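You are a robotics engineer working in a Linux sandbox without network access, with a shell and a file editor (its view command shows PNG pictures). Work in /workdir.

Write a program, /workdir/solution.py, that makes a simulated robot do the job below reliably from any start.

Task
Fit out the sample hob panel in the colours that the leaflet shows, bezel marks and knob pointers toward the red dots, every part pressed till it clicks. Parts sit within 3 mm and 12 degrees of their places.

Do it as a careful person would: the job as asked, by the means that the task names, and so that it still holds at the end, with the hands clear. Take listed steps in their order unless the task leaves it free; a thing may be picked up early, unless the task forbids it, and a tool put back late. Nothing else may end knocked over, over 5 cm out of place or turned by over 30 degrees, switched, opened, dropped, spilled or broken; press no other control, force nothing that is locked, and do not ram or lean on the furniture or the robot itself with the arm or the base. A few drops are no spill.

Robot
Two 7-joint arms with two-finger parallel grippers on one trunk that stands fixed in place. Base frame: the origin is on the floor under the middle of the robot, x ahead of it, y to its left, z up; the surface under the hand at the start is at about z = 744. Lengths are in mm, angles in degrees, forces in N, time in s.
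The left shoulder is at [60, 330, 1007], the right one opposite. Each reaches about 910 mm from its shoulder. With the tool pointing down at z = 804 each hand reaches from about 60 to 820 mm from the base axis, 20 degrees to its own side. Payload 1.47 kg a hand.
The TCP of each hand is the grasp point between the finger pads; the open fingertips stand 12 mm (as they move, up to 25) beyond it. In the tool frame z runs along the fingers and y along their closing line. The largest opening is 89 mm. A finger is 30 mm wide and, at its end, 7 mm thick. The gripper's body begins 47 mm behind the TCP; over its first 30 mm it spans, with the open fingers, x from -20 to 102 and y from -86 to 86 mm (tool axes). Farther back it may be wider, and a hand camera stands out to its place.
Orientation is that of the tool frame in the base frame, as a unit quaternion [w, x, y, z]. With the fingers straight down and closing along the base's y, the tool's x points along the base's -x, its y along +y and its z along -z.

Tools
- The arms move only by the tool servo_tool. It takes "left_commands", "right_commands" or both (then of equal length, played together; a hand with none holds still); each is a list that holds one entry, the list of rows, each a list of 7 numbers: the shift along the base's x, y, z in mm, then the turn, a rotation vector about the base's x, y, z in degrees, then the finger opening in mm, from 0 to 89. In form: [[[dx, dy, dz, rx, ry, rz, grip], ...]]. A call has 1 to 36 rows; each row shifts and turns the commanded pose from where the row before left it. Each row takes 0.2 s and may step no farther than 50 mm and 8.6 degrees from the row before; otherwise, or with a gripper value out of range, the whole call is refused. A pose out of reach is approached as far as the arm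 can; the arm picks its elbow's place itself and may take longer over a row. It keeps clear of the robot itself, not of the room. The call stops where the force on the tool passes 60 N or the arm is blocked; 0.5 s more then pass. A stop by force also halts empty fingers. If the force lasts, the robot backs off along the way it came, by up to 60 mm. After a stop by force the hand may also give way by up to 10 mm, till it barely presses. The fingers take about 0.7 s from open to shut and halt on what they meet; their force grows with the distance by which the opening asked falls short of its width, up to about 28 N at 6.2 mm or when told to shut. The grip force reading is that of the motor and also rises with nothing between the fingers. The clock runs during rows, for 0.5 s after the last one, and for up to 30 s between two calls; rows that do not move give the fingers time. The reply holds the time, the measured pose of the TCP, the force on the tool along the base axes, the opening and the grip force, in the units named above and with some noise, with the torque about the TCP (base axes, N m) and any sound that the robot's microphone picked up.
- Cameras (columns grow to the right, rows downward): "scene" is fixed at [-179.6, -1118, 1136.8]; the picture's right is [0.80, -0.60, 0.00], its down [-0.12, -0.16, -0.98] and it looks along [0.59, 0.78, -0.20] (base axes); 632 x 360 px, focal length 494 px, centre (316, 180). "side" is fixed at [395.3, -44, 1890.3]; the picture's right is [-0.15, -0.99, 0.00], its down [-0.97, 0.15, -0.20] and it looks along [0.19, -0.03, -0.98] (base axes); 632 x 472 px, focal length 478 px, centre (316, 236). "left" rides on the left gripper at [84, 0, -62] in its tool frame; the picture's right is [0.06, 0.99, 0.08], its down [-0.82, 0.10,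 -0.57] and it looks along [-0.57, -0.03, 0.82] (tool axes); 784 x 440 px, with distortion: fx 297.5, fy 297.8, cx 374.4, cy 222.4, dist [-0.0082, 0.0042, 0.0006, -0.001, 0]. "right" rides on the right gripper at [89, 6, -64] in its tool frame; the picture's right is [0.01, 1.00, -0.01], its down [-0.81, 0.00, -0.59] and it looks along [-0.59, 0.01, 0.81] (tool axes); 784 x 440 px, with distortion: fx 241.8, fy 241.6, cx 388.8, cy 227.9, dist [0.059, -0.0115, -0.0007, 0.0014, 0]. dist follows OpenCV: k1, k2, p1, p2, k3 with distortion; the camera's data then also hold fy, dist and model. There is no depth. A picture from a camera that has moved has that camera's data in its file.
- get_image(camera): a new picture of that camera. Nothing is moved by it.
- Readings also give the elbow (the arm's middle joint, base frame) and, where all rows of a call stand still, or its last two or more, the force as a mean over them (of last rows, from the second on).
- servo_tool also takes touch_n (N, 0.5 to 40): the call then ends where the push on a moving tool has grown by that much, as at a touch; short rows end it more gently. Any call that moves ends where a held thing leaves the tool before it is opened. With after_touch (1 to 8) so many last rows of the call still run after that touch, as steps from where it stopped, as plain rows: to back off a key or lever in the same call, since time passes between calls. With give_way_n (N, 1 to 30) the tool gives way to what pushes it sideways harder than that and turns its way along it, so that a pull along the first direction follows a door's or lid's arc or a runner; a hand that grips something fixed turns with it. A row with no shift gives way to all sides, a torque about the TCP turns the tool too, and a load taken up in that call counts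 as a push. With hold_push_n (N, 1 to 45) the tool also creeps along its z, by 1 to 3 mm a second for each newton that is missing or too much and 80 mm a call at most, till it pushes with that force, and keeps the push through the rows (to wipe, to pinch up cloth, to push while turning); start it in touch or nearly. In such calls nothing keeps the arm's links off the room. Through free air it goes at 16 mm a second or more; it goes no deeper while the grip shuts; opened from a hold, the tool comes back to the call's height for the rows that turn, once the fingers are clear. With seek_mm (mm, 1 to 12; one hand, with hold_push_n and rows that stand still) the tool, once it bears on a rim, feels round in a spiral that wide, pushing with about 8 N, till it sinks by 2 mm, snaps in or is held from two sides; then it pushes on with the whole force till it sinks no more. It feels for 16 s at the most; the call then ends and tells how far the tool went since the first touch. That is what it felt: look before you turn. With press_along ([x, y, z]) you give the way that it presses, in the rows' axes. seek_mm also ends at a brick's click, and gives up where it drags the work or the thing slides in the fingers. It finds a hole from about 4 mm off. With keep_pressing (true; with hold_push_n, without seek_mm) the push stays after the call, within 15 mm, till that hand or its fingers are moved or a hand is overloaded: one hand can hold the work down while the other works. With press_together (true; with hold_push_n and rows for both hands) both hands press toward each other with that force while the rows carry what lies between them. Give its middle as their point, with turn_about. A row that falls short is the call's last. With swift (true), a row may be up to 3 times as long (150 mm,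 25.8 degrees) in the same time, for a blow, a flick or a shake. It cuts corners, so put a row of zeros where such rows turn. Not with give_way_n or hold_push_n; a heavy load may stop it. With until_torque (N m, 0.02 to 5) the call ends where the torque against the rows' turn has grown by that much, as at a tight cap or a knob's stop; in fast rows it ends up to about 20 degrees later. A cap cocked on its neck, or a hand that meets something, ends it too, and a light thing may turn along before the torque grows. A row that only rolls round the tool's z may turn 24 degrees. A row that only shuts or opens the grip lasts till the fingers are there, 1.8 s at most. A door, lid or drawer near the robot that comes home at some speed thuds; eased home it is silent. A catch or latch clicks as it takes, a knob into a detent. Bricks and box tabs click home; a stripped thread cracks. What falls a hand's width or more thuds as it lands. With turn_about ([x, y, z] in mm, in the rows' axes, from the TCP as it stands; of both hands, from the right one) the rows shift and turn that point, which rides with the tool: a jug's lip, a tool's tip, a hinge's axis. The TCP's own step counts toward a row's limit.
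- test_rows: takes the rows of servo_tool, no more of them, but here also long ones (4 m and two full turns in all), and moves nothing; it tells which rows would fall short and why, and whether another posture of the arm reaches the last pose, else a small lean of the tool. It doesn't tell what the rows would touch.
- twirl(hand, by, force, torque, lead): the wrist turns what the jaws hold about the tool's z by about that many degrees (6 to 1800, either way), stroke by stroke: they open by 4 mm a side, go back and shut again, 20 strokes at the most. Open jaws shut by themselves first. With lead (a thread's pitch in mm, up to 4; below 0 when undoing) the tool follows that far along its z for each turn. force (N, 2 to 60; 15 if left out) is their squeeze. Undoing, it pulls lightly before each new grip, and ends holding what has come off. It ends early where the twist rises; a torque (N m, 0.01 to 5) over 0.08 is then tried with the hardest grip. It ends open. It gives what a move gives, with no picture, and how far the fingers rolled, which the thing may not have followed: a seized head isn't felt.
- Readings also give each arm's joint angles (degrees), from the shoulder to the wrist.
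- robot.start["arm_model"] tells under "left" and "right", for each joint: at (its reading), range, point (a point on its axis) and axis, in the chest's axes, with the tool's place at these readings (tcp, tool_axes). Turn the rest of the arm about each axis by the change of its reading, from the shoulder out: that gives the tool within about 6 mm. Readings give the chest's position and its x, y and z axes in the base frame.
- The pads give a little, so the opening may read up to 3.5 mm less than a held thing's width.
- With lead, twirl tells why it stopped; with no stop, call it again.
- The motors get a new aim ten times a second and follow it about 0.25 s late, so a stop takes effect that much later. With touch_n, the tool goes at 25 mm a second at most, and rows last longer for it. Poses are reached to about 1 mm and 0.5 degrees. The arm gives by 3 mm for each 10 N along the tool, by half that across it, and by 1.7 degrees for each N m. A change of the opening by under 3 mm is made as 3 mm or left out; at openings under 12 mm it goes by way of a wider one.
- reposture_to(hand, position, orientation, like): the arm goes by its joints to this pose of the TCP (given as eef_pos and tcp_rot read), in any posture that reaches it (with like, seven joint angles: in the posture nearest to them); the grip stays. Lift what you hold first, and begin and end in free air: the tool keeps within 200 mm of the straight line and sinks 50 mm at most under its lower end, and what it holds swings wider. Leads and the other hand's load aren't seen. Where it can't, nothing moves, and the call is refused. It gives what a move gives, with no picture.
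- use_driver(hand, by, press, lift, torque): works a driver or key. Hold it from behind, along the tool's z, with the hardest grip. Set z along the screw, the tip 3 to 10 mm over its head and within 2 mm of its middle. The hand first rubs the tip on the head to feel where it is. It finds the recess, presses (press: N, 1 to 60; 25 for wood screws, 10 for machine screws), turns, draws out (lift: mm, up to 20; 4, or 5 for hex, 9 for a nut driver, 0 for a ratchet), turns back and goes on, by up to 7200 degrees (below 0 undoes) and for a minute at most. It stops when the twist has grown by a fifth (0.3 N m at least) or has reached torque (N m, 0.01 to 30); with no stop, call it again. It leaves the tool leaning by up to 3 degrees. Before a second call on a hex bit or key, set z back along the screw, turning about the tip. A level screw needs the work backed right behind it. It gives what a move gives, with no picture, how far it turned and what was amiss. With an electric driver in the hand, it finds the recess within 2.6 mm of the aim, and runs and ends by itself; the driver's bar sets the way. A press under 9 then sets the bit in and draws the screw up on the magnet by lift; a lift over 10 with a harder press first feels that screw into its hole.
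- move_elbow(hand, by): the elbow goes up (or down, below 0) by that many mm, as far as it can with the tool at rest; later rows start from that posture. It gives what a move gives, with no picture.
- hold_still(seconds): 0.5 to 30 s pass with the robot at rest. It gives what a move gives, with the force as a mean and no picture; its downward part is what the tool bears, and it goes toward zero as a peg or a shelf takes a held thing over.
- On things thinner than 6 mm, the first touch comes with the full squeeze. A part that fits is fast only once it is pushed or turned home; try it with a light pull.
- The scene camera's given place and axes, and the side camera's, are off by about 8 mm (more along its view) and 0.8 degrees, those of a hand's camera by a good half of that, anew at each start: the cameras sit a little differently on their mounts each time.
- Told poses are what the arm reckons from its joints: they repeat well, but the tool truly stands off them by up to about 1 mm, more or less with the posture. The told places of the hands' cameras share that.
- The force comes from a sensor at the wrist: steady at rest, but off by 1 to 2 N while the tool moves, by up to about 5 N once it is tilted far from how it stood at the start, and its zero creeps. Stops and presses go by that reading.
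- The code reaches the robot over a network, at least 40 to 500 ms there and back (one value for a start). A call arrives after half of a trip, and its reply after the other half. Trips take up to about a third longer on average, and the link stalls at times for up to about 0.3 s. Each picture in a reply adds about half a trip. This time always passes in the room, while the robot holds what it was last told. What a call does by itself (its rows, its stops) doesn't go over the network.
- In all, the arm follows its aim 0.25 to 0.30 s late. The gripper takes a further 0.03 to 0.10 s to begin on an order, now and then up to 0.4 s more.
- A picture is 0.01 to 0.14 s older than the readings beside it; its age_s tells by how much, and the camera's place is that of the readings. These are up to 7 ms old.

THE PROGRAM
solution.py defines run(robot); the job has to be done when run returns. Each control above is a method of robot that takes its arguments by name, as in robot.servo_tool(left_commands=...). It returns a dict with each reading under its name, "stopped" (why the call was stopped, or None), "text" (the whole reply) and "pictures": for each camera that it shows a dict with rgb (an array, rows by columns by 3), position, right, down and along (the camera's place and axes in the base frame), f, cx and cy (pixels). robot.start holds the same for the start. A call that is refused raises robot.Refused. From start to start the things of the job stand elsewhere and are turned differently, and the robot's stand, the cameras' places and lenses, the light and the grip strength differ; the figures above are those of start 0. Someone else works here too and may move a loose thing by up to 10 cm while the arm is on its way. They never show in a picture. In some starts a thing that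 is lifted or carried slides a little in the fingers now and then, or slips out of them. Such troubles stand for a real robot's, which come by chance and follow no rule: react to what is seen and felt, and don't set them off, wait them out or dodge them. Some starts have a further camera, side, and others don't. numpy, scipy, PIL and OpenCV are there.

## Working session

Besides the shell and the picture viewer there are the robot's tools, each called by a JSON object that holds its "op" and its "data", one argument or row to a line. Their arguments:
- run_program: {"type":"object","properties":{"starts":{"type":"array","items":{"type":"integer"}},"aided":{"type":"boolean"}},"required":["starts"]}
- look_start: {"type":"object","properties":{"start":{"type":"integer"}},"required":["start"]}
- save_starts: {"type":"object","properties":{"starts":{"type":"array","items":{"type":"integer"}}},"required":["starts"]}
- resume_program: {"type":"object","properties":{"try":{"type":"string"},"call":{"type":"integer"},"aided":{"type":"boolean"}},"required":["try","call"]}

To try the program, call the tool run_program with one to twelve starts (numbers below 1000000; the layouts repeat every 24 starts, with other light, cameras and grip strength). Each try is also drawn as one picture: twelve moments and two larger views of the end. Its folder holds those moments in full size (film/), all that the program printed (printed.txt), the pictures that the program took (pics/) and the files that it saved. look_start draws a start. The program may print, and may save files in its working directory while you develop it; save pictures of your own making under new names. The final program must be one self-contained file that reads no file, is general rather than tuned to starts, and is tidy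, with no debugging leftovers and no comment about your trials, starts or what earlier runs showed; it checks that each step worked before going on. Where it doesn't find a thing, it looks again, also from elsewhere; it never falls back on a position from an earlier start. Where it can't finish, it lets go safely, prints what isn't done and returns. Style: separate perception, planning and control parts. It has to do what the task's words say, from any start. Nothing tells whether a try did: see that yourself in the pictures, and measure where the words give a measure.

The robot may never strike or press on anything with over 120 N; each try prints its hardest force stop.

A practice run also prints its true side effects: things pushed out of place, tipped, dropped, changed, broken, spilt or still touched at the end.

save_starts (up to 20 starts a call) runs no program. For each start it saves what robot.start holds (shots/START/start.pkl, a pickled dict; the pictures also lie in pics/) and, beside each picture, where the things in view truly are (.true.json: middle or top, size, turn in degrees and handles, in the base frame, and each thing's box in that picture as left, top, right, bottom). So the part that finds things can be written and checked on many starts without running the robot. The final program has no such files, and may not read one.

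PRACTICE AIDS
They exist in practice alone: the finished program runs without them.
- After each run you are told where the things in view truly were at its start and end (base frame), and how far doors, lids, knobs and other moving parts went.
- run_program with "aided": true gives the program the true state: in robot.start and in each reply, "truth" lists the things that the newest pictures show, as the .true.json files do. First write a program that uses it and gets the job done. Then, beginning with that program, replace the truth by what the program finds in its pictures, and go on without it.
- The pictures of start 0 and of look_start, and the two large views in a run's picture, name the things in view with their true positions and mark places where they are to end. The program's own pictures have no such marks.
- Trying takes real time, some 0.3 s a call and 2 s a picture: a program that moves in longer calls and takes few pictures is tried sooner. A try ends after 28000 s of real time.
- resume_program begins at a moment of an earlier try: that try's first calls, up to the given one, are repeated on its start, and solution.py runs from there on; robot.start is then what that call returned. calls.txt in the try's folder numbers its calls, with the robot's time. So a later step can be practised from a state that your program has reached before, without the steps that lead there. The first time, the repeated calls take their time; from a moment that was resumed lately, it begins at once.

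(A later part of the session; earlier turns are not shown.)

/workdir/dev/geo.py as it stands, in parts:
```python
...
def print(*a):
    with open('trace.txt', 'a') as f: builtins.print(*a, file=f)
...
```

```bash
cd /workdir && cat src/70_control.py src/20_view.py; cat dev/build.sh dev/tail.py dev/lib.py dev/ed.py
```

```text
# ======================================================================================
# Control
# ======================================================================================

JOINT_STIFFNESS = 1000.0 * np.array([1400.0, 1400.0, 930.0, 930.0, 930.0, 750.0, 750.0])  # N mm/rad
TOOL_GIVE = np.diag([0.15, 0.15, 0.3])  # mm/N with the fingers straight down
ROW_TURN = 8.3
ROWS_A_CALL = 36
PRESS_FORCES = (10.0, 18.0, 26.0, 34.0, 42.0, 48.0, 53.0)


class Arm:
    """One arm with its gripper and camera. It keeps track of the pose last commanded."""

    def __init__(self, robot, hand):
        self.robot, self.hand = robot, hand
        self.model = robot.start["arm_model"][hand]
        self.mount_error, self.tint = np.zeros(6), None
        self.load, self.sounds = None, []
        self._read(robot.start)
        view = View(robot.start["pictures"][hand], hand, self.gap)
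        self.tool_in_camera = (self.position - view.position) @ view.axes, view.axes.T @ self.axes
        self.aim, self.aim_axes = self.position, self.axes
        self.grip = min(self.gap, OPEN)

    def _read(self, reply):
        self.position = np.array(reply[f"{self.hand}_eef_pos"], float)
        self.axes = Rotation.from_quat(np.roll(reply[f"{self.hand}_tcp_rot"], -1)).as_matrix()
        self.force = np.array(reply[f"{self.hand}_contact_force"], float)
        self.gap = float(reply[f"{self.hand}_finger_gap"])
        self.joints = np.array(reply[f"{self.hand}_joint angles"], float)
        self._listen(reply)

    def _listen(self, reply):
        self.sounds += [line for line in reply["text"].splitlines() if line.startswith("heard")]

    def heard_click(self):
        """Whether a part has snapped in, and has not popped out again since."""
        sounds = " ".join(self.sounds)
        return max(sounds.rfind("snap"), sounds.rfind("click")) > sounds.rfind("pop")

    @staticmethod
    def _stance(position, axes):
        return Stance(position, wrap(heading(axes[:, 1]) + 90.0), heading([-axes[2, 2], axes[2, 0]]))

    @property
    def stance(self):
        return self._stance(self.position, self.axes)

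    def look(self):
        """A picture of the hand's camera, once the arm has come to rest."""
        time.sleep(0.25)
        reply = self.robot.get_image(camera=self.hand)
        self._listen(reply)
        view = View(reply["pictures"][self.hand], self.hand, self.gap, *self.tool_in_camera)
        return view.corrected(self.mount_error, self.tint)

    def play(self, steps, **options):
        """Runs rows of shifts and turns, and returns why they were stopped, if they were."""
        rows, gap = [[*map(float, step), float(self.grip)] for step in steps], self.gap
        try:
            reply = self.robot.servo_tool(**{f"{self.hand}_commands": [rows]}, **options)
        except self.robot.Refused as refusal:
            raise Trouble(f"a move was refused: {refusal}") from refusal
        self._read(reply)
        stopped = reply["stopped"] or ""
        shift = np.sum(rows, axis=0)[:3]
        self.aim = self.aim + shift
        for row in rows:
            self.aim_axes = turn_by(row[3:6]) @ self.aim_axes
        if "on the row's line" in stopped:
            self.aim = self.aim + shift * (shift @ (self.position - self.aim)) / (shift @ shift)
        elif stopped or "hold_push_n" in options or "out of reach" in reply["text"]:
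            self.aim, self.aim_axes = self.position, self.axes
        if self.load and self.gap < (gap - 3.0 if "left the tool" in stopped else 5.0):
            name, self.load = self.load.part.name, None
            raise Trouble(f"the {name} has slipped out of the fingers")
        return stopped

    def _steps_to(self, goal, pace):
        """Rows to a stance, which roll the last joint the way round that its range allows."""
        start = self._stance(self.aim, self.aim_axes)
        joint = SIDE[self.hand] * self.joints[6]
        rolls = joint + wrap(roll_of(self.hand, start) - joint), roll_of(self.hand, goal)
        for count in itertools.count(int(np.linalg.norm(goal.position - self.aim) / pace) + 1):
            places = np.linspace(self.aim, goal.position, count + 1)
            turns = zip(places, np.linspace(*rolls, count + 1),
                        np.linspace(start.lean, goal.lean, count + 1))
            axes = [tool_axes(azimuth(self.hand, place) + roll, lean) for place, roll, lean in turns]
            axes[0] = self.aim_axes
            turns = np.array([turn_between(a, b) for a, b in zip(axes, axes[1:])])
            if np.linalg.norm(turns[1:], axis=1).max(initial=0.0) < ROW_TURN and (
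                    count > 1 or np.linalg.norm(turns[0]) < ROW_TURN):
                break
        steps = np.hstack([np.diff(places, axis=0), turns])
        pieces = int(np.linalg.norm(turns[0]) / ROW_TURN) + 1
        return np.vstack([np.tile(steps[0] / pieces, (pieces, 1)), steps[1:]])

    def is_at(self, goal, mm, degrees):
        return (np.linalg.norm(goal.position - self.position) < mm
                and np.linalg.norm(turn_between(self.axes, goal.axes)) < degrees)

    def move(self, goal, pace=45.0):
        """Goes straight to a stance through free air."""
        for tolerance in (4.5, 6.0, 7.0):
            steps = self._steps_to(goal, pace)
            for first in range(0, len(steps), ROWS_A_CALL):
                stopped = self.play(steps[first:first + ROWS_A_CALL])
                # Open fingers that have borne hard on a part count as having held it.
                if "left the tool" in stopped and not self.load:
                    break
                if stopped:
                    raise Trouble(f"the {self.hand} hand was {stopped}")
            if self.is_at(goal, tolerance, 3.0):
                return
            self.aim, self.aim_axes = self.position, self.axes
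        raise OutOfReach(f"the {self.hand} hand does not reach {np.round(goal.position)}")

    def follow(self, way):
        for stance in way:
            if not self.is_at(stance, 3.0, 1.5):
                self.move(stance)

    def move_exactly(self, goal):
        """Goes to a stance close by, allowing for how far the arm now stands off its aim."""
        self.move(goal.shifted(np.clip(self.aim - self.position, -2.0, 2.0)), pace=15.0)

    @property
    def wound_up(self):
        """Whether the elbow has crept far to one side or the wrist has gone over."""
        return abs(self.joints[2]) > 45.0 or abs(self.joints[4]) > 80.0 + abs(self.stance.lean)

    def reposture(self, goal):
        """Goes by the joints to a stance in free air, with the elbow up."""
        side = SIDE[self.hand]
        like = [-side * azimuth(self.hand, goal.position), 30.0, 0.0, 90.0, 0.0, 60.0,
                float(side * roll_of(self.hand, goal))]
        orientation = np.roll(Rotation.from_matrix(goal.axes).as_quat(), 1)
        try:
            self._read(self.robot.reposture_to(hand=self.hand, position=goal.position.tolist(),
                                               orientation=orientation.tolist(), like=like))
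            self.aim, self.aim_axes = self.position, self.axes
        except self.robot.Refused:
            self.move(goal)

    def shift(self, shift, pace=15.0, **options):
        count = min(int(np.linalg.norm(shift) / pace) + 1, ROWS_A_CALL)
        return self.play([[*(np.asarray(shift) / count), 0.0, 0.0, 0.0]] * count, **options)

    def rotate(self, vector):
        count = int(np.linalg.norm(vector) / ROW_TURN) + 1
        if self.play([[0.0, 0.0, 0.0, *(np.asarray(vector) / count)]] * count):
            raise Trouble(f"the {self.hand} hand can't turn")

        self.grip = float(np.clip(opening, 0.0, OPEN))
        self.play([np.zeros(6)])

    def release(self, by):
        self.load = None
        self.set_grip(self.gap + by)

    def is_held_sideways(self):
        """Whether the load is stopped both ways along the closing line, as it is in its seat."""
        zero = self.force
        for way in (self.axes[:, 1], -self.axes[:, 1]):
            self.play([[*(3.5 * way), 0.0, 0.0, 0.0], np.zeros(6)])
            push = (zero - self.force) @ way
            self.play([[*(-3.5 * way), 0.0, 0.0, 0.0]])
            if push < 1.8:
                return False
        return True

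    def feel_down(self, depth, force=2.5, pace=1.5):
        """Lowers the tool until it touches something; tells whether it did."""
        return bool(self.shift(-depth * UP, pace, touch_n=force))

    def seek(self, radius, force):
        """Lets the held part feel for its seat in a spiral and sink into it."""
        return self.play([np.zeros(6)] * 3, hold_push_n=force, seek_mm=radius)

    def _jacobian(self):
        """How the tool shifts and turns with each joint."""
        rotation, offset, axes, points = np.eye(3), np.zeros(3), [], []
        for axis, point, angle in zip(self.model["axis"], self.model["point"],
                                      self.joints - self.model["at"]):
            axes.append(rotation @ axis)
            points.append(rotation @ point + offset)
            joint = turn_by(axes[-1] * angle)
            rotation, offset = joint @ rotation, joint @ (offset - points[-1]) + points[-1]
        tcp = rotation @ self.model["tcp"] + offset
        return np.vstack([np.cross(axes, tcp - np.array(points)).T, np.transpose(axes)])

    def change_load(self, change, lift=0.0):
        """Changes the force on a tool that bears on something, aiming off by the arm's give."""
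        jacobian = self._jacobian()
        give = jacobian @ (jacobian[:3].T @ change / JOINT_STIFFNESS)
        step = -np.concatenate([give[:3] + TOOL_GIVE @ change, np.degrees(give[3:])])
        count = int(np.linalg.norm(step[:3]) / 2.5) + 1
        return self.play([step / count] * count + [[0.0, 0.0, lift, 0.0, 0.0, 0.0]])

    def press_until_click(self):
        """Pushes down harder and harder from a touch, then lifts off; returns the last force."""
        zero = self.force
        for force in PRESS_FORCES:
            stopped = self.change_load(force * UP - (self.force - zero))
            # Far from the shoulder, a hard push counts as blocked once it has been made.
            if self.heard_click() or (stopped and "blocked" not in stopped):
                break
        self.change_load(zero - self.force, lift=8.0)
        return force

# ======================================================================================
# Perception
# ======================================================================================


def ramp(values, zero, one):
    """A soft threshold: 0 at the first bound, 1 at the second."""
    return np.clip((values - zero) / (one - zero), 0.0, 1.0)


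def disc(radius):
    size = 2 * int(round(radius)) + 1
    return cv2.getStructuringElement(cv2.MORPH_ELLIPSE, (size, size))


def hue_of(rgb):
    return float(cv2.cvtColor(np.float32([[rgb]]), cv2.COLOR_RGB2HSV)[0, 0, 0])


def fill_hull(mask, points, value=1):
    hull = cv2.convexHull(np.round(np.clip(points, -4000, 4000) * 16).astype(np.int32))
    cv2.fillConvexPoly(mask, hull, value, shift=4)


class View:
    """A picture of a hand camera, with the place of that camera and of its gripper."""

    def __init__(self, picture, hand, gap, tcp=np.zeros(3), tool=np.eye(3)):
        """The TCP and the tool's axes are given in the camera's frame."""
        self.hand, self.gap = hand, gap
        self.rgb = np.asarray(picture["rgb"], np.float32)
        self.position = np.array(picture["position"], float)
        told = np.column_stack([picture["right"], picture["down"], picture["along"]])
        self.axes = Rotation.from_matrix(told).as_matrix()
        self.tcp, self.tool = self.position + self.axes @ tcp, self.axes @ tool
        self.focal = np.array([picture["f"], picture.get("fy", picture["f"])])
        self.centre = np.array([picture["cx"], picture["cy"]])
        self.distortion = np.array(picture.get("dist", np.zeros(5)), float)

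    def corrected(self, mount_error, white=None):
        """The same picture with the camera shifted and turned on its mount and its cast removed."""
        view = copy.copy(self)
        view.position = self.position + self.axes @ mount_error[:3]
        view.axes = self.axes @ turn_by(mount_error[3:])
        if white is not None:
            view.rgb = self.rgb / np.asarray(white, np.float32)
        return view

    def project(self, points):
        local = (np.asarray(points, float) - self.position) @ self.axes
        depth = np.maximum(local[..., 2], 1.0)
        x, y = local[..., 0] / depth, local[..., 1] / depth
        k1, k2, p1, p2, k3 = self.distortion
        r2 = x * x + y * y
        near = r2 < 4.5
        r2 = np.minimum(r2, 4.5)
        radial = 1 + r2 * (k1 + r2 * (k2 + r2 * k3))
        column = x * radial + near * (2 * p1 * x * y + p2 * (r2 + 2 * x * x))
        row = y * radial + near * (2 * p2 * x * y + p1 * (r2 + 2 * y * y))
        return np.stack([column, row], axis=-1) * self.focal + self.centre

    def sample(self, image, grid):
        """What an image of this view holds at a grid of points; zero outside of it."""
        pixels = np.clip(self.project(grid), -10, 4000).astype(np.float32)
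        return cv2.remap(image, pixels, None, cv2.INTER_LINEAR)

    def cover(self, solids, margin):
        """1 where none of these convex solids, each given by its corners, is in the picture."""
        mask = np.zeros(self.rgb.shape[:2], np.uint8)
        steps = np.linspace(0.0, 1.0, 25)[:, None, None, None]
        for corners in solids:
            points = (corners[:, None] * steps + corners[None] * (1 - steps)).reshape(-1, 3)
            local = (points - self.position) @ self.axes
            ahead = local[:, 2] > 0.2 * np.linalg.norm(local, axis=1)
            if ahead.sum() > 2:
                fill_hull(mask, self.project(points[ahead]))
        return 1.0 - cv2.dilate(mask, disc(margin)).astype(np.float32)

    def unhidden(self, margin=3):
        """1 where the gripper doesn't hide the room."""
        solids = finger_points(self.gap) + [box_corners((-40, 40), (-60, 60), (-110, -45))]
        return self.cover([self.tcp + corners @ self.tool.T for corners in solids], margin)


class Hues:
    """How much each pixel of a view looks like the green table or like one sort of surface."""

    def __init__(self, view, margin=3):
        self.seen = view.unhidden(margin)
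        logs = np.log(cv2.GaussianBlur(view.rgb, (0, 0), 0.7) + 8.0)
        red, blue = logs[..., 0] - logs[..., 1], logs[..., 2] - logs[..., 1]
        level = logs.max(axis=-1)
        green = (red < -0.13) & (blue < 0.0) & (blue > red - 0.05) & (level > 3.9) & (self.seen > 0)
        if green.sum() < 2000:
            table_red, table_level = -0.3, np.median(level)
        else:
            table_red, table_level = np.median(red[green]), np.median(level[green])
        level = level - table_level
        ungreen = ramp(red, 0.7 * table_red, 0.3 * table_red)
        self.level = level
        self.cool = ramp(blue, 0.06, 0.26)
        self.warm = ungreen * ramp(np.maximum(red, red - blue), 0.22, 0.38) * (1 - self.cool)
        self.red = ramp(red, 0.25, 0.6) * (red > blue)
        self.warm = np.maximum(self.warm, self.red)
        self.cool = self.cool * (1 - self.red)
        plain = (1 - self.warm) * (1 - self.cool)
        self.dark = ramp(level, -0.42, -0.72) * plain
        self.grey = ungreen * plain * (1 - self.dark)
        self.pale = self.grey * ramp(level, -0.3, -0.1)
        yellowish = ramp(cv2.GaussianBlur(red / 2 - blue, (0, 0), 1.3), 0.018, 0.036)
        self.ivory = self.grey * np.maximum(yellowish, 0.5 * (view.rgb.max(axis=-1) > 238))
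        self.shadow = self.dark * (1 - ungreen) * ramp(level, -1.25, -1.0)
        self.table = (1 - ungreen) * (1 - self.cool) * (1 - self.dark)


def plan_view(views, layer, z, step):
    """The mean of one layer of the views' hues over a level plane, and that plane's points."""
    grid = level_grid(np.arange(260.0, 1150.0, step), np.arange(-900.0, 900.0, step), z)
    total = np.zeros(grid.shape[:2], np.float32)
    weights = np.full(grid.shape[:2], 1e-6, np.float32)
    for view in views:
        hues = Hues(view, margin=14)
        steepness = (view.position[2] - z) / np.linalg.norm(grid - view.position, axis=-1)
        weight = view.sample(hues.seen, grid) * steepness ** 6
        total += weight * view.sample(layer(hues), grid)
        weights += weight
    return total / weights, grid


#!/bin/bash
cd /workdir; cat src/*.py > solution.py
[ -z "$1" ] && sed -i '/^ *note(.*)$/d' solution.py
[ -n "$1" ] && cat dev/tail.py >> solution.py
[ -n "$2" ] && cat $2 >> solution.py
python3 -m py_compile solution.py && wc -l solution.py


# DEV TAIL
import pickle as _pk, time as _tm
np.set_printoptions(suppress=True, precision=1, linewidth=300)
_S = dict(n=0, truth=None, job=None, calls=0)
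def note(*a):
    with open('trace.txt', 'a') as f: print(*a, file=f)
class _Spy:
    def __init__(s, r): s.r = r; s.start = r.start; s.Refused = r.Refused
    def __getattr__(s, name):
        def call(**kw):
            r = getattr(s.r, name)(**kw); _S['reply'] = r; _S['calls'] += 1
            if r.get('truth'): _S['truth'] = r['truth']
            if name == 'get_image': return r
            h = kw.get('hand') or ('left' if 'left_commands' in kw else 'right')
            std = ('stopped in', 'stops so far', 't:', 'left_', 'right_', 'chest', 'left joints', 'right joints')
            note(f"#{_S['calls']}", h[0], '' if name == 'servo_tool' else name, 't', r['t'], 'p', np.array(r[h + '_eef_pos']), 'F', np.array(r[h + '_contact_force']), 'g', r[h + '_finger_gap'], 'q', np.round(r[h + '_joint angles']).astype(int),
                 *[f'{k}={v}' for k, v in kw.items() if 'commands' not in k], (r['stopped'] or '').split('; the comm')[0].replace('the force on the tool changed by as much as was asked', 'TOUCH').replace('it sank and bears again, or is held from two sides', 'SANK').split('):')[-1], *[l for l in r['text'].split('\n') if not l.startswith(std)])
            return r
        return call
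_look = Arm.look
def _look2(s):
    v = _look(s); _S['n'] += 1; w = _S['job'].world
    import sys; who = sys._getframe(1).f_code.co_name
    pic = dict(_S['reply']['pictures'][s.hand]); pic['rgb'] = cv2.imencode('.png', pic['rgb'])[1]
    _pk.dump(dict(tag=who, hand=s.hand, pic=pic, truth=_S['reply'].get('truth'), p=v.tcp, R=v.tool, parts=w and [dict(vars(p), kind=p.kind.name) for p in w.parts], wanted=_S.get('wanted'), gap=s.gap, err=s.mount_error, tint=s.tint,
                  panel=w and vars(w.panel), leaflet=w and vars(w.leaflet), filled=w and [(x.kind.name, x.u) for x in w.seats if x.filled]), open('log%03d.pkl' % _S['n'], 'wb'))
    near = ''
    if _S['reply'].get('truth') and w:
        t = min(_S['truth'], key=lambda t: np.linalg.norm((np.array(t['centre']) - s.position) * [1, 1, .5]))
        odd = [(o['name'], o['centre'], o['tilt']) for o in _S['truth'] if o['tilt'] > 3 and o['name'] != 'leaflet' and o is not t]
        near = (*odd, t['name'], ((np.array(t['centre']) - v.tcp) @ v.tool).round(1).tolist(), 'rel', round(wrap(t['yaw'] + 90 - s.stance.yaw)), 'yaw', t['yaw'], 'tilt', t['tilt'])
    note(f"#{_S['calls']}", 'look', _S['n'], who, *near)
    return v
Arm.look = _look2
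_run = run; _init = Job.__init__; _sf = StrayFinder.__init__
def _init2(s, r): _S['job'] = s; _init(s, r)
Job.__init__ = _init2
def _sf2(s, views, world, wanted):
    note('STRAY', _S['n'] - len(views) + 1, _S['n'], wanted.name)
    _pk.dump(dict(first=_S['n'] - len(views) + 1, last=_S['n'], kind=wanted.kind.name, colour=wanted.colour, parts=[dict(vars(p), kind=p.kind.name) for p in world.parts]), open('stray%03d.pkl' % _S['n'], 'wb'))
    _sf(s, views, world, wanted)
StrayFinder.__init__ = _sf2
def run(robot):
    t = _tm.time(); c = _tm.process_time()
    try: _run(_Spy(robot))
    finally: note('real', round(_tm.time() - t), 'cpu', round(_tm.process_time() - c)); w = _S['job'].world; print('panel', w and (w.panel.origin, round(w.panel.yaw, 1), round(w.panel.scale, 3)))
import glob, pickle, json, time, sys, os
exec(''.join(open(f).read() for f in sorted(glob.glob('/workdir/src/*.py'))))
np.set_printoptions(suppress=True, precision=2, linewidth=200)
def logs(d): return [pickle.load(open(f, 'rb')) for f in sorted(glob.glob(d + '/log*.pkl'))]
def mkview(l, cal=None):
    pic = dict(l['pic'])
    if pic['rgb'].ndim < 3: pic['rgb'] = cv2.imdecode(pic['rgb'], 1)
    v = View(pic, l['hand'], l['gap']); v.tcp, v.tool = l['p'], l['R']
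    return v.corrected(*cal[l['hand']]) if cal else v
def calof(L): return {l['hand']: (l['err'], l['tint']) for l in L}
def mkworld(L, l=None):
    w = World(Panel(**L[-1]['panel']), Leaflet(**L[-1]['leaflet']))
    w.seats = [s for st in plan_steps(["black", "white", "red", "purple"], ["yellow", "blue", "white", "orange"]) for s in st]
    for s in w.seats: s.filled = bool(l and l['filled']) and (s.kind.name, s.u) in l['filled']
    return w
KN = {'knob bezel': BEZEL, 'hob knob': KNOB, 'centre cap': CAP, 'timer lens': LENS, 'spark key': KEY}
def startviews(i):
    s = pickle.load(open(f'/workdir/shots/{i}/start.pkl', 'rb'))
    return [View(s['pictures'][h], h, np.array(s[h + '_eef_pos']), Rotation.from_quat(np.roll(s[h + '_tcp_rot'], -1)).as_matrix(), s[h + '_finger_gap']) for h in SIDE]
def bgr(a): return np.ascontiguousarray(np.clip(a, 0, 255).astype(np.uint8)[..., ::-1])
def sheet(ims, cols, out='/workdir/view/a.png'):
    ims = list(ims); h = max(i.shape[0] for i in ims); w = max(i.shape[1] for i in ims)
    ims = [cv2.copyMakeBorder(i, 0, h - i.shape[0], 0, w - i.shape[1], 0) for i in ims]
    while len(ims) % cols: ims.append(ims[0] * 0)
    cv2.imwrite(out, np.vstack([np.hstack(ims[r:r + cols]) for r in range(0, len(ims), cols)]))
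def label(im, t, p=(2, 11), c=(0, 255, 255)): cv2.putText(im, str(t), (int(p[0]), int(p[1])), 0, .4, c, 1); return im
if os.path.exists('/workdir/view/a.png'): os.remove('/workdir/view/a.png')
def crop(v, p, w=100, h=80, f=1.7, img=None):
    c = v.project(p); im = v.rgb if img is None else img
    return cv2.resize(bgr(cv2.getRectSubPix(np.float32(im), (2 * w, 2 * h), tuple(map(float, c)))), None, fx=f, fy=f)
def sub(p,a,b):
    p=[f for f in __import__('glob').glob(f'/workdir/src/{p}*')][0] if p[0].isdigit() else p
    s=open(p).read(); assert s.count(a)>=1,(p,a); open(p,'w').write(s.replace(a,b))
def between(p,a,b,new):
    p=[f for f in __import__('glob').glob(f'/workdir/src/{p}*')][0] if p[0].isdigit() else p
    s=open(p).read(); i=s.index(a); j=s.index(b,i+1) if b else len(s); open(p,'w').write(s[:i]+new+s[j:])
```

```bash
cd /workdir && python3 - <<'E'
import cv2, numpy as np
a=cv2.imread('runs/028_start288013/pics/294_left.png'); b=cv2.imread('runs/028_start192011/pics/312_left.png')
print(a.shape)
f=lambda i: cv2.resize(i[120:440,220:540],None,fx=2.2,fy=2.2,interpolation=cv2.INTER_CUBIC)
cv2.imwrite('view/a.png',np.hstack([f(a),f(b)]))
E
sed -n 280,312p runs/028_start288013/calls.txt | cut -c1-220
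```

```text
(440, 784, 3)
280 479.2 s servo_tool
281 481.6 s servo_tool
282 483.0 s servo_tool
283 484.5 s servo_tool
284 485.9 s servo_tool
285 488.2 s servo_tool
286 489.0 s servo_tool
287 490.8 s servo_tool
288 491.8 s servo_tool
289 492.1 s get_image
290 493.1 s servo_tool
291 494.4 s servo_tool
292 495.8 s servo_tool
293 496.9 s servo_tool
294 498.0 s servo_tool
295 499.1 s servo_tool
296 500.3 s servo_tool
297 501.1 s servo_tool
298 503.8 s servo_tool
299 504.9 s servo_tool
300 505.7 s servo_tool
301 506.5 s servo_tool
302 507.4 s servo_tool
303 509.8 s servo_tool
304 511.3 s servo_tool
305 512.7 s servo_tool
306 514.5 s servo_tool
307 515.4 s servo_tool
308 516.9 s servo_tool
309 517.9 s servo_tool
310 518.3 s get_image
311 519.9 s servo_tool
312 520.9 s servo_tool
```

View /workdir/view/a.png

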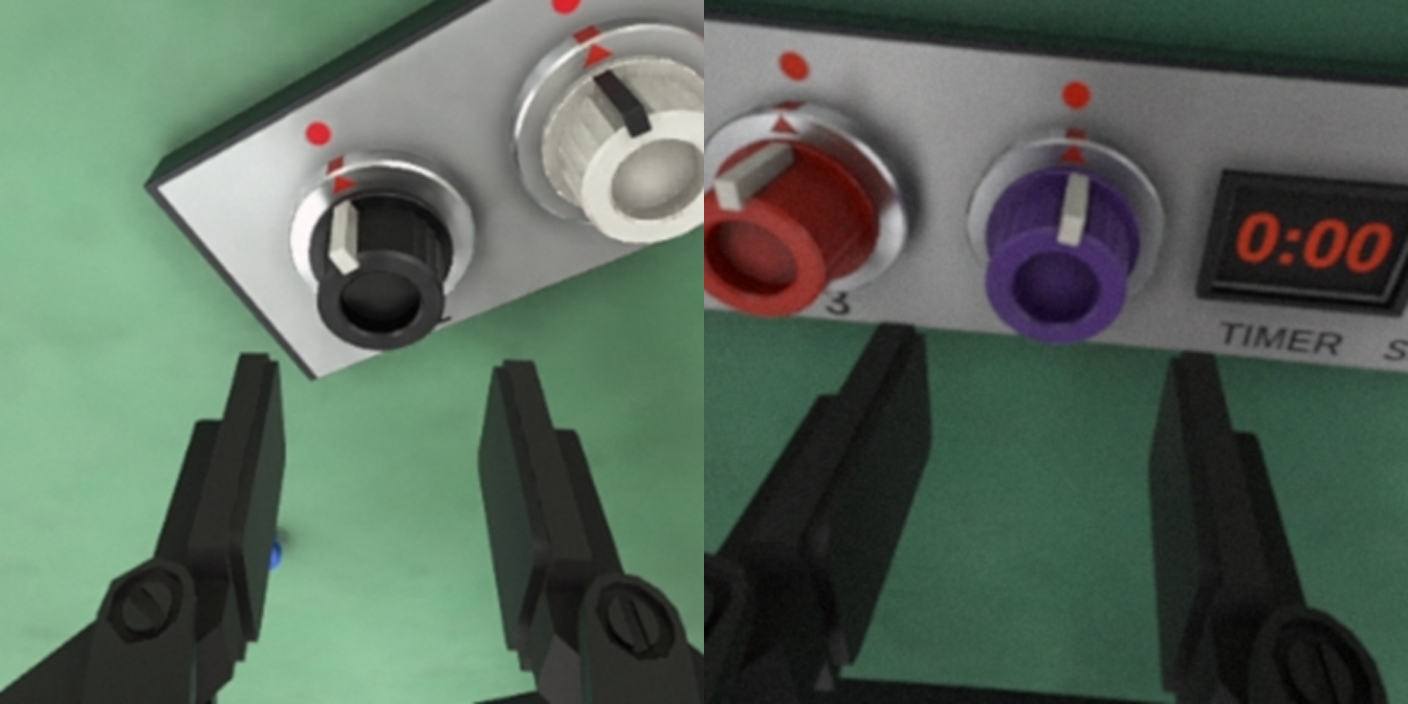

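```bash
cd /workdir && cat dev/probe.py; cat dev/e3.py; cat > solution.py <<'E'
def run(robot):
    print(robot.start['text'][:900])
    for cam in ('left','scene'):
        for t in robot.get_image(camera=cam).get('truth', []):
            if t['name'] in ('hob knob','knob bezel'): print(cam, t)
E
sed -n 308,326p runs/028_start192011/calls.txt
```

```text
import re,glob,sys
import numpy as np
for f in sorted(glob.glob('runs/*/trace.txt')):
    if not any(f[5:].startswith(a) for a in sys.argv[1:]): continue
    L=open(f).read().split('\n'); name=''
    for i,l in enumerate(L):
        if l.startswith('==='): name=l[4:].split(' Part')[0]
        if l.startswith('proud') and float(re.findall(r'-?[\d.]+',l)[-1])>=2.6 and 'seek' not in L[i+1] and L[i+1].startswith('#'):
            def g(l,k): 
                m=re.search(k+r' \[([^]]*)\]',l); return np.array(m[1].split(),float) if m else np.zeros(3)
            F0,p0=g(L[i-1],'F'),g(L[i-1],'p')
            print(f[5:].split('/')[0],name,l,'after seek' if 'seek' in L[i-1] else '', *[(round(float(np.linalg.norm((g(x,'F')-F0)[:2])),1),round(float(np.linalg.norm((g(x,'p')-p0)[:2])),1),round(float((g(x,'p')-p0)[2]),1)) for x in (L[i+1],L[i+3])], F0)


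def run(robot):
    spy=_Spy(robot)
    arm=Arm.__new__(Arm); arm.robot=spy; arm.hand='right'; arm.model={"at": [66.59, -12.94, -37.2, 121.66, -8.34, 68.97, -146.88], "range": [[-175.0, 175.0], [-116.0, 118.0], [-175.0, 175.0], [-3.0, 181.0], [-175.0, 175.0], [-95.0, 178.0], [-175.0, 175.0]], "point": [[60.0, -330.0, 0.0], [60.0, -330.0, 0.0], [33.9, -390.2, 285.6], [79.2, -365.4, 294.9], [376.1, -185.1, 243.2], [376.1, -185.1, 243.2], [439.7, -143.7, 146.2]], "axis": [[0.0, 0.0, 1.0], [-0.9177, 0.3972, 0.0], [-0.089, -0.2055, 0.9746], [-0.497, 0.8572, 0.1354], [0.7814, 0.5099, -0.3598], [-0.5464, 0.8375, 0.0001], [-0.0008, -0.0004, -1.0]], "slides": [False, False, False, False, False, False, False], "tcp": [439.6, -143.7, -3.6], "tool_axes": [[-1.0, 0.0, 0.0008], [0.0, 1.0, -0.0004], [-0.0008, -0.0004, -1.0]]}
    arm.load=None; arm.sounds=[]; arm._read(robot.start); arm.aim,arm.aim_axes=arm.position,arm.axes; arm.grip=0.0
    zero=arm.force
    arm.move(Stance(np.array([600.,-100.,950.]),20.)); arm.move(Stance(np.array([645.,-40.,850.]),20.)); arm.move(Stance(np.array([645.,-40.,838.]),20.))
    arm.feel_down(20.0); arm.press_until_click(); arm.shift(60*UP)
308 559.1 s servo_tool
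309 560.7 s servo_tool
310 562.0 s servo_tool
311 563.4 s servo_tool
312 565.5 s servo_tool
313 567.2 s servo_tool
314 569.9 s servo_tool
315 575.9 s servo_tool
316 577.1 s servo_tool
317 578.0 s servo_tool
318 579.5 s servo_tool
319 580.5 s servo_tool
320 582.9 s servo_tool
321 584.4 s servo_tool
322 586.0 s servo_tool
323 587.5 s servo_tool
324 589.1 s servo_tool
325 590.7 s servo_tool
326 594.0 s servo_tool
```

{"op": "resume_program", "data": {
  "try": "028_start288013",
  "call": 294,
  "aided": true
}}

```text
start 288013: the program ran to its end; ended at 498 s after 2 calls; force stops 0; side effects: hob cap2 is still touched; picture: runs/029_start288013/film.png
truly, at the start (base frame, mm): knob bezel middle [491.0, 30.0, 735.0], turned 98.0 degrees; knob bezel middle [415.0, 206.0, 735.0], turned -103.0 degrees; knob bezel middle [701.0, 226.0, 735.0], turned -23.0 degrees; knob bezel middle [662.0, 318.0, 735.0], turned 26.0 degrees; hob knob middle [467.0, -339.0, 743.0], turned -51.0 degrees; hob knob middle [657.0, -194.0, 743.0], turned -74.0 degrees; hob knob middle [518.0, -467.0, 743.0], turned 119.0 degrees; hob knob middle [456.0, -219.0, 743.0], turned -157.0 degrees; centre cap middle [682.0, -29.0, 736.0], turned -90.0 degrees; centre cap middle [434.0, 311.0, 736.0], turned -85.0 degrees; centre cap middle [632.0, -24.0, 736.0], turned 140.0 degrees; centre cap middle [692.0, 148.0, 736.0], turned 149.0 degrees; timer lens middle [672.0, -425.0, 737.0], turned 25.0 degrees; spark key middle [631.0, -295.0, 738.0], turned -57.0 degrees
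truly, at the end (base frame, mm): knob bezel middle [567.0, -39.0, 756.0], turned -91.0 degrees; knob bezel middle [568.0, 29.0, 756.0], turned -90.0 degrees; knob bezel middle [569.0, 97.0, 756.0], turned -92.0 degrees; knob bezel middle [569.0, 165.0, 756.0], turned -92.0 degrees; hob knob middle [569.0, 165.0, 774.0], turned -78.0 degrees; hob knob middle [569.0, 97.0, 774.0], turned -90.0 degrees; hob knob middle [568.0, 29.0, 774.0], turned -93.0 degrees; hob knob middle [567.0, -39.0, 774.0], turned -90.0 degrees; centre cap middle [682.0, -29.0, 736.0], turned -90.0 degrees; centre cap middle [569.0, 97.0, 785.0], turned -31.0 degrees; centre cap middle [632.0, -25.0, 806.0], turned 140.0 degrees; centre cap middle [692.0, 148.0, 736.0], turned 149.0 degrees; timer lens middle [672.0, -425.0, 737.0], turned 25.0 degrees; spark key middle [631.0, -295.0, 738.0], turned -57.0 degrees; leaflet middle [909.0, 72.0, 865.0], turned -89.0 degrees
1.8, 60.0, -32.3]
right_elbow: [133.1, -386.9, 1290.0]
left joints allow a turn about the tool's z of: [230.0, -150.0]
chest position: [-0.1, -0.1, 1007.1]
chest axes: [[1.0, 0.0, 0.0], [0.0, 1.0, 0.0], [0.0, 0.0, 1.0]]
left {'name': 'knob bezel', 'centre': [567.0, -39.0, 756.0], 'size': [52.0, 52.0, 9.0], 'yaw': -91.0, 'tilt': 0, 'foot_top_z': [752.0, 760.0]}
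left {'name': 'knob bezel', 'centre': [568.0, 29.0, 756.0], 'size': [52.0, 52.0, 9.0], 'yaw': -90.0, 'tilt': 0, 'foot_top_z': [752.0, 760.0]}
left {'name': 'knob bezel', 'centre': [569.0, 97.0, 756.0], 'size': [52.0, 52.0, 9.0], 'yaw': -92.0, 'tilt': 0, 'foot_top_z': [752.0, 760.0]}
left {'name': 'knob bezel', 'centre': [569.0, 165.0, 756.0], 'size': [52.0, 52.0, 9.0], 'yaw': -92.0, 'tilt': 0, 'foot_top_z': [752.0, 760.0]}
left {'name': 'hob knob', 'centre': [569.0, 165.0, 774.0], 'size': [40.0, 40.0, 26.0], 'yaw': -78.0, 'tilt': 0, 'foot_top_z': [761.0, 787.0]}
left {'name': 'hob knob', 'centre': [569.0, 97.0, 774.0], 'size': [40.0, 40.0, 26.0], 'yaw': -90.0, 'tilt': 0, 'foot_top_z': [761.0, 787.0]}
left {'name': 'hob knob', 'centre': [568.0, 29.0, 774.0], 'size': [40.0, 40.0, 26.0], 'yaw': -93.0, 'tilt': 0, 'foot_top_z': [761.0, 787.0]}
left {'name': 'hob knob', 'centre': [567.0, -39.0, 774.0], 'size': [40.0, 40.0, 26.0], 'yaw': -90.0, 'tilt': 0, 'foot_top_z': [761.0, 787.0]}
scene {'name': 'knob bezel', 'centre': [567.0, -39.0, 756.0], 'size': [52.0, 52.0, 9.0], 'yaw': -91.0, 'tilt': 0, 'foot_top_z': [752.0, 760.0]}
scene {'name': 'knob bezel', 'centre': [568.0, 29.0, 756.0], 'size': [52.0, 52.0, 9.0], 'yaw': -90.0, 'tilt': 0, 'foot_top_z': [752.0, 760.0]}
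scene {'name': 'knob bezel', 'centre': [569.0, 97.0, 756.0], 'size': [52.0, 52.0, 9.0], 'yaw': -92.0, 'tilt': 0, 'foot_top_z': [752.0, 760.0]}
scene {'name': 'knob bezel', 'centre': [569.0, 165.0, 756.0], 'size': [52.0, 52.0, 9.0], 'yaw': -92.0, 'tilt': 0, 'foot_top_z': [752.0, 760.0]}
scene {'name': 'hob knob', 'centre': [569.0, 165.0, 774.0], 'size': [40.0, 40.0, 26.0], 'yaw': -78.0, 'tilt': 0, 'foot_top_z': [761.0, 787.0]}
scene {'name': 'hob knob', 'centre': [569.0, 97.0, 774.0], 'size': [40.0, 40.0, 26.0], 'yaw': -90.0, 'tilt': 0, 'foot_top_z': [761.0, 787.0]}
scene {'name': 'hob knob', 'centre': [568.0, 29.0, 774.0], 'size': [40.0, 40.0, 26.0], 'yaw': -93.0, 'tilt': 0, 'foot_top_z': [761.0, 787.0]}
scene {'name': 'hob knob', 'centre': [567.0, -39.0, 774.0], 'size': [40.0, 40.0, 26.0], 'yaw': -90.0, 'tilt': 0, 'foot_top_z': [761.0, 787.0]}
```

```bash
cd /workdir && for r in 288013:294 192011:312; do d=runs/028_start${r%:*}; n=${r#*:}; cat $d/pics/${n}_left.json | tr -d ' \n' | cut -c1-500; echo; k=$(ls $d/pics/*.png | grep -v '/000_' | grep -n "/${n}_left" | cut -d: -f1); echo nth $k; ls $d/pics/*.png | wc -l; grep -c get_image $d/calls.txt; c=$(grep get_image $d/calls.txt | sed -n ${k}p | cut -d' ' -f1); sed -n $((c-10)),$((c+16))p $d/calls.txt | tr '\n' ';'; echo; done
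```

```text
{"position":[650.6,121.7,903.8],"right":[-0.5123,-0.8586,-0.0206],"down":[-0.7205,0.4166,0.5544],"along":[-0.4673,0.2988,-0.832],"f":286.0,"cx":384.2,"cy":230.7,"fy":286.0,"dist":[0.0417,-0.004,-0.0018,0.0001,0],"model":"radial","age_s":0.071}

nth 36
47
43
243 416.4 s servo_tool;244 417.6 s servo_tool;245 418.8 s servo_tool;246 421.5 s servo_tool;247 422.5 s servo_tool;248 423.5 s servo_tool;249 425.8 s servo_tool;250 432.1 s servo_tool;251 433.2 s servo_tool;252 434.2 s servo_tool;253 434.5 s get_image;254 436.4 s servo_tool;255 437.3 s servo_tool;256 439.8 s servo_tool;257 441.3 s servo_tool;258 442.9 s servo_tool;259 444.3 s servo_tool;260 445.8 s servo_tool;261 447.2 s servo_tool;262 450.5 s servo_tool;263 451.3 s servo_tool;264 453.0 s servo_tool;265 453.8 s servo_tool;266 454.1 s get_image;267 455.7 s servo_tool;268 456.9 s servo_tool;269 458.4 s servo_tool;
{"position":[716.2,91.5,918.6],"right":[0.1692,-0.9849,-0.0376],"down":[-0.8464,-0.1647,0.5065],"along":[-0.505,-0.0539,-0.8615],"f":251.9,"cx":394.6,"cy":232.1,"fy":252.0,"dist":[0.0501,-0.0023,0.0,0.0014,0],"model":"radial","age_s":0.078}

nth 37
50
46
259 457.8 s servo_tool;260 459.0 s servo_tool;261 461.0 s servo_tool;262 462.3 s servo_tool;263 463.5 s servo_tool;264 465.7 s servo_tool;265 483.9 s servo_tool;266 485.5 s servo_tool;267 486.8 s servo_tool;268 487.7 s servo_tool;269 488.2 s get_image;270 491.1 s servo_tool;271 492.1 s servo_tool;272 494.5 s servo_tool;273 496.2 s servo_tool;274 498.0 s servo_tool;275 499.6 s servo_tool;276 501.1 s servo_tool;277 504.2 s servo_tool;278 505.3 s servo_tool;279 507.8 s servo_tool;280 508.7 s servo_tool;281 509.2 s get_image;282 510.9 s servo_tool;283 512.1 s servo_tool;284 513.7 s servo_tool;285 514.9 s servo_tool;
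```

```bash
cd /workdir && cat > solution.py <<'E'
def run(robot):
    s = robot.start
    print({k: s[k] for k in s if k.startswith('left_') and 'elbow' not in k}, [l for l in s['text'].splitlines() if 'heard' in l])
    for t in robot.get_image(camera='left').get('truth', []):
        if t['name'] == 'hob knob': print(t['centre'], t['yaw'], t['tilt'])
E
```

```text
(no output)
```

{"op": "resume_program", "data": {
  "try": "028_start288013",
  "call": 252,
  "aided": true
}}

```text
start 288013: the program ran to its end; ended at 434 s after 1 calls; force stops 0; side effects: none; picture: runs/030_start288013/film.png
truly, at the start (base frame, mm): knob bezel middle [491.0, 30.0, 735.0], turned 98.0 degrees; knob bezel middle [415.0, 206.0, 735.0], turned -103.0 degrees; knob bezel middle [701.0, 226.0, 735.0], turned -23.0 degrees; knob bezel middle [662.0, 318.0, 735.0], turned 26.0 degrees; hob knob middle [467.0, -339.0, 743.0], turned -51.0 degrees; hob knob middle [657.0, -194.0, 743.0], turned -74.0 degrees; hob knob middle [518.0, -467.0, 743.0], turned 119.0 degrees; hob knob middle [456.0, -219.0, 743.0], turned -157.0 degrees; centre cap middle [682.0, -29.0, 736.0], turned -90.0 degrees; centre cap middle [434.0, 311.0, 736.0], turned -85.0 degrees; centre cap middle [632.0, -24.0, 736.0], turned 140.0 degrees; centre cap middle [692.0, 148.0, 736.0], turned 149.0 degrees; timer lens middle [672.0, -425.0, 737.0], turned 25.0 degrees; spark key middle [631.0, -295.0, 738.0], turned -57.0 degrees
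truly, at the end (base frame, mm): knob bezel middle [567.0, -39.0, 756.0], turned -91.0 degrees; knob bezel middle [568.0, 29.0, 756.0], turned -90.0 degrees; knob bezel middle [569.0, 97.0, 756.0], turned -92.0 degrees; knob bezel middle [569.0, 165.0, 756.0], turned -92.0 degrees; hob knob middle [569.0, 166.0, 775.0], turned -89.0 degrees; hob knob middle [569.0, 97.0, 774.0], turned -90.0 degrees; hob knob middle [568.0, 29.0, 774.0], turned -93.0 degrees; hob knob middle [567.0, -39.0, 774.0], turned -90.0 degrees; centre cap middle [682.0, -29.0, 736.0], turned -90.0 degrees; centre cap middle [434.0, 311.0, 736.0], turned -85.0 degrees; centre cap middle [632.0, -24.0, 736.0], turned 140.0 degrees; centre cap middle [692.0, 148.0, 736.0], turned 149.0 degrees; timer lens middle [672.0, -425.0, 737.0], turned 25.0 degrees; spark key middle [631.0, -295.0, 738.0], turned -57.0 degrees; leaflet middle [909.0, 72.0, 865.0], turned -89.0 degrees
{'left_eef_pos': [569.0, 163.8, 842.2], 'left_tcp_rot': [-0.001, 0.963, -0.27, 0.0], 'left_contact_force': [-0.2, -0.4, -0.4], 'left_wrist_torque': [0.06, -0.02, 0.03], 'left_finger_gap': 40.3, 'left_grip_force': 0.1, 'left_joint angles': [-1.7, 22.3, 21.5, 111.2, -10.8, 48.4, -5.8]} []
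[569.0, 166.0, 775.0] -89.0 0
[569.0, 97.0, 774.0] -90.0 0
[568.0, 29.0, 774.0] -93.0 0
[567.0, -39.0, 774.0] -90.0 0
```

{"op": "resume_program", "data": {
  "try": "028_start192011",
  "call": 268,
  "aided": true
}}

```text
start 192011: the program ran to its end; ended at 488 s after 1 calls; force stops 0; side effects: none; picture: runs/031_start192011/film.png
truly, at the start (base frame, mm): knob bezel middle [674.0, 396.0, 745.0], turned 133.0 degrees; knob bezel middle [542.0, 588.0, 745.0], turned -96.0 degrees; knob bezel middle [469.0, 240.0, 745.0], turned -162.0 degrees; knob bezel middle [661.0, 484.0, 745.0], turned -23.0 degrees; hob knob middle [455.0, -4.0, 754.0], turned 70.0 degrees; hob knob middle [737.0, -31.0, 754.0], turned 141.0 degrees; hob knob middle [477.0, -160.0, 754.0], turned 78.0 degrees; hob knob middle [728.0, -109.0, 754.0], turned -125.0 degrees; centre cap middle [551.0, 388.0, 747.0], turned 158.0 degrees; centre cap middle [705.0, 199.0, 747.0], turned 13.0 degrees; centre cap middle [546.0, -106.0, 747.0], turned -149.0 degrees; centre cap middle [713.0, 97.0, 747.0], turned 27.0 degrees; timer lens middle [835.0, 11.0, 748.0], turned -72.0 degrees; spark key middle [830.0, 493.0, 749.0], turned -82.0 degrees
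truly, at the end (base frame, mm): knob bezel middle [626.0, 158.0, 768.0], turned -84.0 degrees; knob bezel middle [614.0, 300.0, 768.0], turned -85.0 degrees; knob bezel middle [632.0, 86.0, 768.0], turned -87.0 degrees; knob bezel middle [620.0, 229.0, 768.0], turned -87.0 degrees; hob knob middle [614.0, 300.0, 786.0], turned -82.0 degrees; hob knob middle [620.0, 229.0, 786.0], turned -85.0 degrees; hob knob middle [626.0, 158.0, 786.0], turned -86.0 degrees; hob knob middle [632.0, 86.0, 788.0], turned -94.0 degrees; centre cap middle [551.0, 388.0, 747.0], turned 158.0 degrees; centre cap middle [705.0, 199.0, 747.0], turned 13.0 degrees; centre cap middle [546.0, -106.0, 747.0], turned -149.0 degrees; centre cap middle [713.0, 97.0, 747.0], turned 27.0 degrees; timer lens middle [835.0, 11.0, 748.0], turned -72.0 degrees; spark key middle [830.0, 493.0, 749.0], turned -82.0 degrees; leaflet middle [992.0, 88.0, 877.0], turned -88.0 degrees; crank gear middle [763.0, -865.0, 767.0], turned -15.0 degrees
{'left_eef_pos': [631.7, 86.0, 855.7], 'left_tcp_rot': [0.0, 0.999, 0.039, -0.001], 'left_contact_force': [-0.1, -0.2, 0.1], 'left_wrist_torque': [0.02, 0.0, 0.02], 'left_finger_gap': 42.2, 'left_grip_force': 0.1, 'left_joint angles': [22.2, 35.6, 1.2, 85.7, -0.8, 58.8, 28.1]} []
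[614.0, 300.0, 786.0] -82.0 0
[620.0, 229.0, 786.0] -85.0 0
[626.0, 158.0, 786.0] -86.0 0
[632.0, 86.0, 788.0] -94.0 0
```

{"op": "resume_program", "data": {
  "try": "028_start288013",
  "call": 256,
  "aided": true
}}

```text
start 288013: the program ran to its end; ended at 440 s after 1 calls; force stops 0; side effects: the hand isn't clear of hob knob0; picture: runs/032_start288013/film.png
truly, at the start (base frame, mm): knob bezel middle [491.0, 30.0, 735.0], turned 98.0 degrees; knob bezel middle [415.0, 206.0, 735.0], turned -103.0 degrees; knob bezel middle [701.0, 226.0, 735.0], turned -23.0 degrees; knob bezel middle [662.0, 318.0, 735.0], turned 26.0 degrees; hob knob middle [467.0, -339.0, 743.0], turned -51.0 degrees; hob knob middle [657.0, -194.0, 743.0], turned -74.0 degrees; hob knob middle [518.0, -467.0, 743.0], turned 119.0 degrees; hob knob middle [456.0, -219.0, 743.0], turned -157.0 degrees; centre cap middle [682.0, -29.0, 736.0], turned -90.0 degrees; centre cap middle [434.0, 311.0, 736.0], turned -85.0 degrees; centre cap middle [632.0, -24.0, 736.0], turned 140.0 degrees; centre cap middle [692.0, 148.0, 736.0], turned 149.0 degrees; timer lens middle [672.0, -425.0, 737.0], turned 25.0 degrees; spark key middle [631.0, -295.0, 738.0], turned -57.0 degrees
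truly, at the end (base frame, mm): knob bezel middle [567.0, -39.0, 756.0], turned -91.0 degrees; knob bezel middle [568.0, 29.0, 756.0], turned -90.0 degrees; knob bezel middle [569.0, 97.0, 756.0], turned -92.0 degrees; knob bezel middle [569.0, 165.0, 756.0], turned -92.0 degrees; hob knob middle [570.0, 165.0, 775.0], turned -90.0 degrees; hob knob middle [569.0, 97.0, 774.0], turned -90.0 degrees; hob knob middle [568.0, 29.0, 774.0], turned -93.0 degrees; hob knob middle [567.0, -39.0, 774.0], turned -90.0 degrees; centre cap middle [682.0, -29.0, 736.0], turned -90.0 degrees; centre cap middle [434.0, 311.0, 736.0], turned -85.0 degrees; centre cap middle [632.0, -24.0, 736.0], turned 140.0 degrees; centre cap middle [692.0, 148.0, 736.0], turned 149.0 degrees; timer lens middle [672.0, -425.0, 737.0], turned 25.0 degrees; spark key middle [631.0, -295.0, 738.0], turned -57.0 degrees; leaflet middle [909.0, 72.0, 865.0], turned -89.0 degrees
{'left_eef_pos': [569.8, 164.9, 810.2], 'left_tcp_rot': [-0.001, 0.79, -0.613, 0.0], 'left_contact_force': [-0.6, -0.7, 0.4], 'left_wrist_torque': [0.09, -0.07, 0.01], 'left_finger_gap': 0.0, 'left_grip_force': 21.4, 'left_joint angles': [-7.1, 26.9, 27.1, 112.0, -17.1, 44.8, -46.1]} []
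[570.0, 165.0, 775.0] -90.0 0
[569.0, 97.0, 774.0] -90.0 0
[568.0, 29.0, 774.0] -93.0 0
[567.0, -39.0, 774.0] -90.0 0
```

{"op": "resume_program", "data": {
  "try": "028_start288013",
  "call": 258,
  "aided": true
}}

```text
start 288013: the program ran to its end; ended at 443 s after 1 calls; force stops 0; side effects: hob knob0 is still touched; picture: runs/033_start288013/film.png
truly, at the start (base frame, mm): knob bezel middle [491.0, 30.0, 735.0], turned 98.0 degrees; knob bezel middle [415.0, 206.0, 735.0], turned -103.0 degrees; knob bezel middle [701.0, 226.0, 735.0], turned -23.0 degrees; knob bezel middle [662.0, 318.0, 735.0], turned 26.0 degrees; hob knob middle [467.0, -339.0, 743.0], turned -51.0 degrees; hob knob middle [657.0, -194.0, 743.0], turned -74.0 degrees; hob knob middle [518.0, -467.0, 743.0], turned 119.0 degrees; hob knob middle [456.0, -219.0, 743.0], turned -157.0 degrees; centre cap middle [682.0, -29.0, 736.0], turned -90.0 degrees; centre cap middle [434.0, 311.0, 736.0], turned -85.0 degrees; centre cap middle [632.0, -24.0, 736.0], turned 140.0 degrees; centre cap middle [692.0, 148.0, 736.0], turned 149.0 degrees; timer lens middle [672.0, -425.0, 737.0], turned 25.0 degrees; spark key middle [631.0, -295.0, 738.0], turned -57.0 degrees
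truly, at the end (base frame, mm): knob bezel middle [567.0, -39.0, 756.0], turned -91.0 degrees; knob bezel middle [568.0, 29.0, 756.0], turned -90.0 degrees; knob bezel middle [569.0, 97.0, 756.0], turned -92.0 degrees; knob bezel middle [569.0, 165.0, 756.0], turned -92.0 degrees; hob knob middle [569.0, 165.0, 775.0], turned -77.0 degrees; hob knob middle [569.0, 97.0, 774.0], turned -90.0 degrees; hob knob middle [568.0, 29.0, 774.0], turned -93.0 degrees; hob knob middle [567.0, -39.0, 774.0], turned -90.0 degrees; centre cap middle [682.0, -29.0, 736.0], turned -90.0 degrees; centre cap middle [434.0, 311.0, 736.0], turned -85.0 degrees; centre cap middle [632.0, -24.0, 736.0], turned 140.0 degrees; centre cap middle [692.0, 148.0, 736.0], turned 149.0 degrees; timer lens middle [672.0, -425.0, 737.0], turned 25.0 degrees; spark key middle [631.0, -295.0, 738.0], turned -57.0 degrees; leaflet middle [909.0, 72.0, 865.0], turned -89.0 degrees
{'left_eef_pos': [569.2, 165.3, 809.9], 'left_tcp_rot': [0.0, 0.789, -0.614, 0.002], 'left_contact_force': [-2.1, -2.1, 17.3], 'left_wrist_torque': [-0.17, -0.13, 0.04], 'left_finger_gap': 0.0, 'left_grip_force': 22.4, 'left_joint angles': [-7.3, 26.9, 27.1, 112.2, -16.9, 44.6, -46.3]} []
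[569.0, 165.0, 775.0] -78.0 0
[569.0, 97.0, 774.0] -90.0 0
[568.0, 29.0, 774.0] -93.0 0
[567.0, -39.0, 774.0] -90.0 0
```

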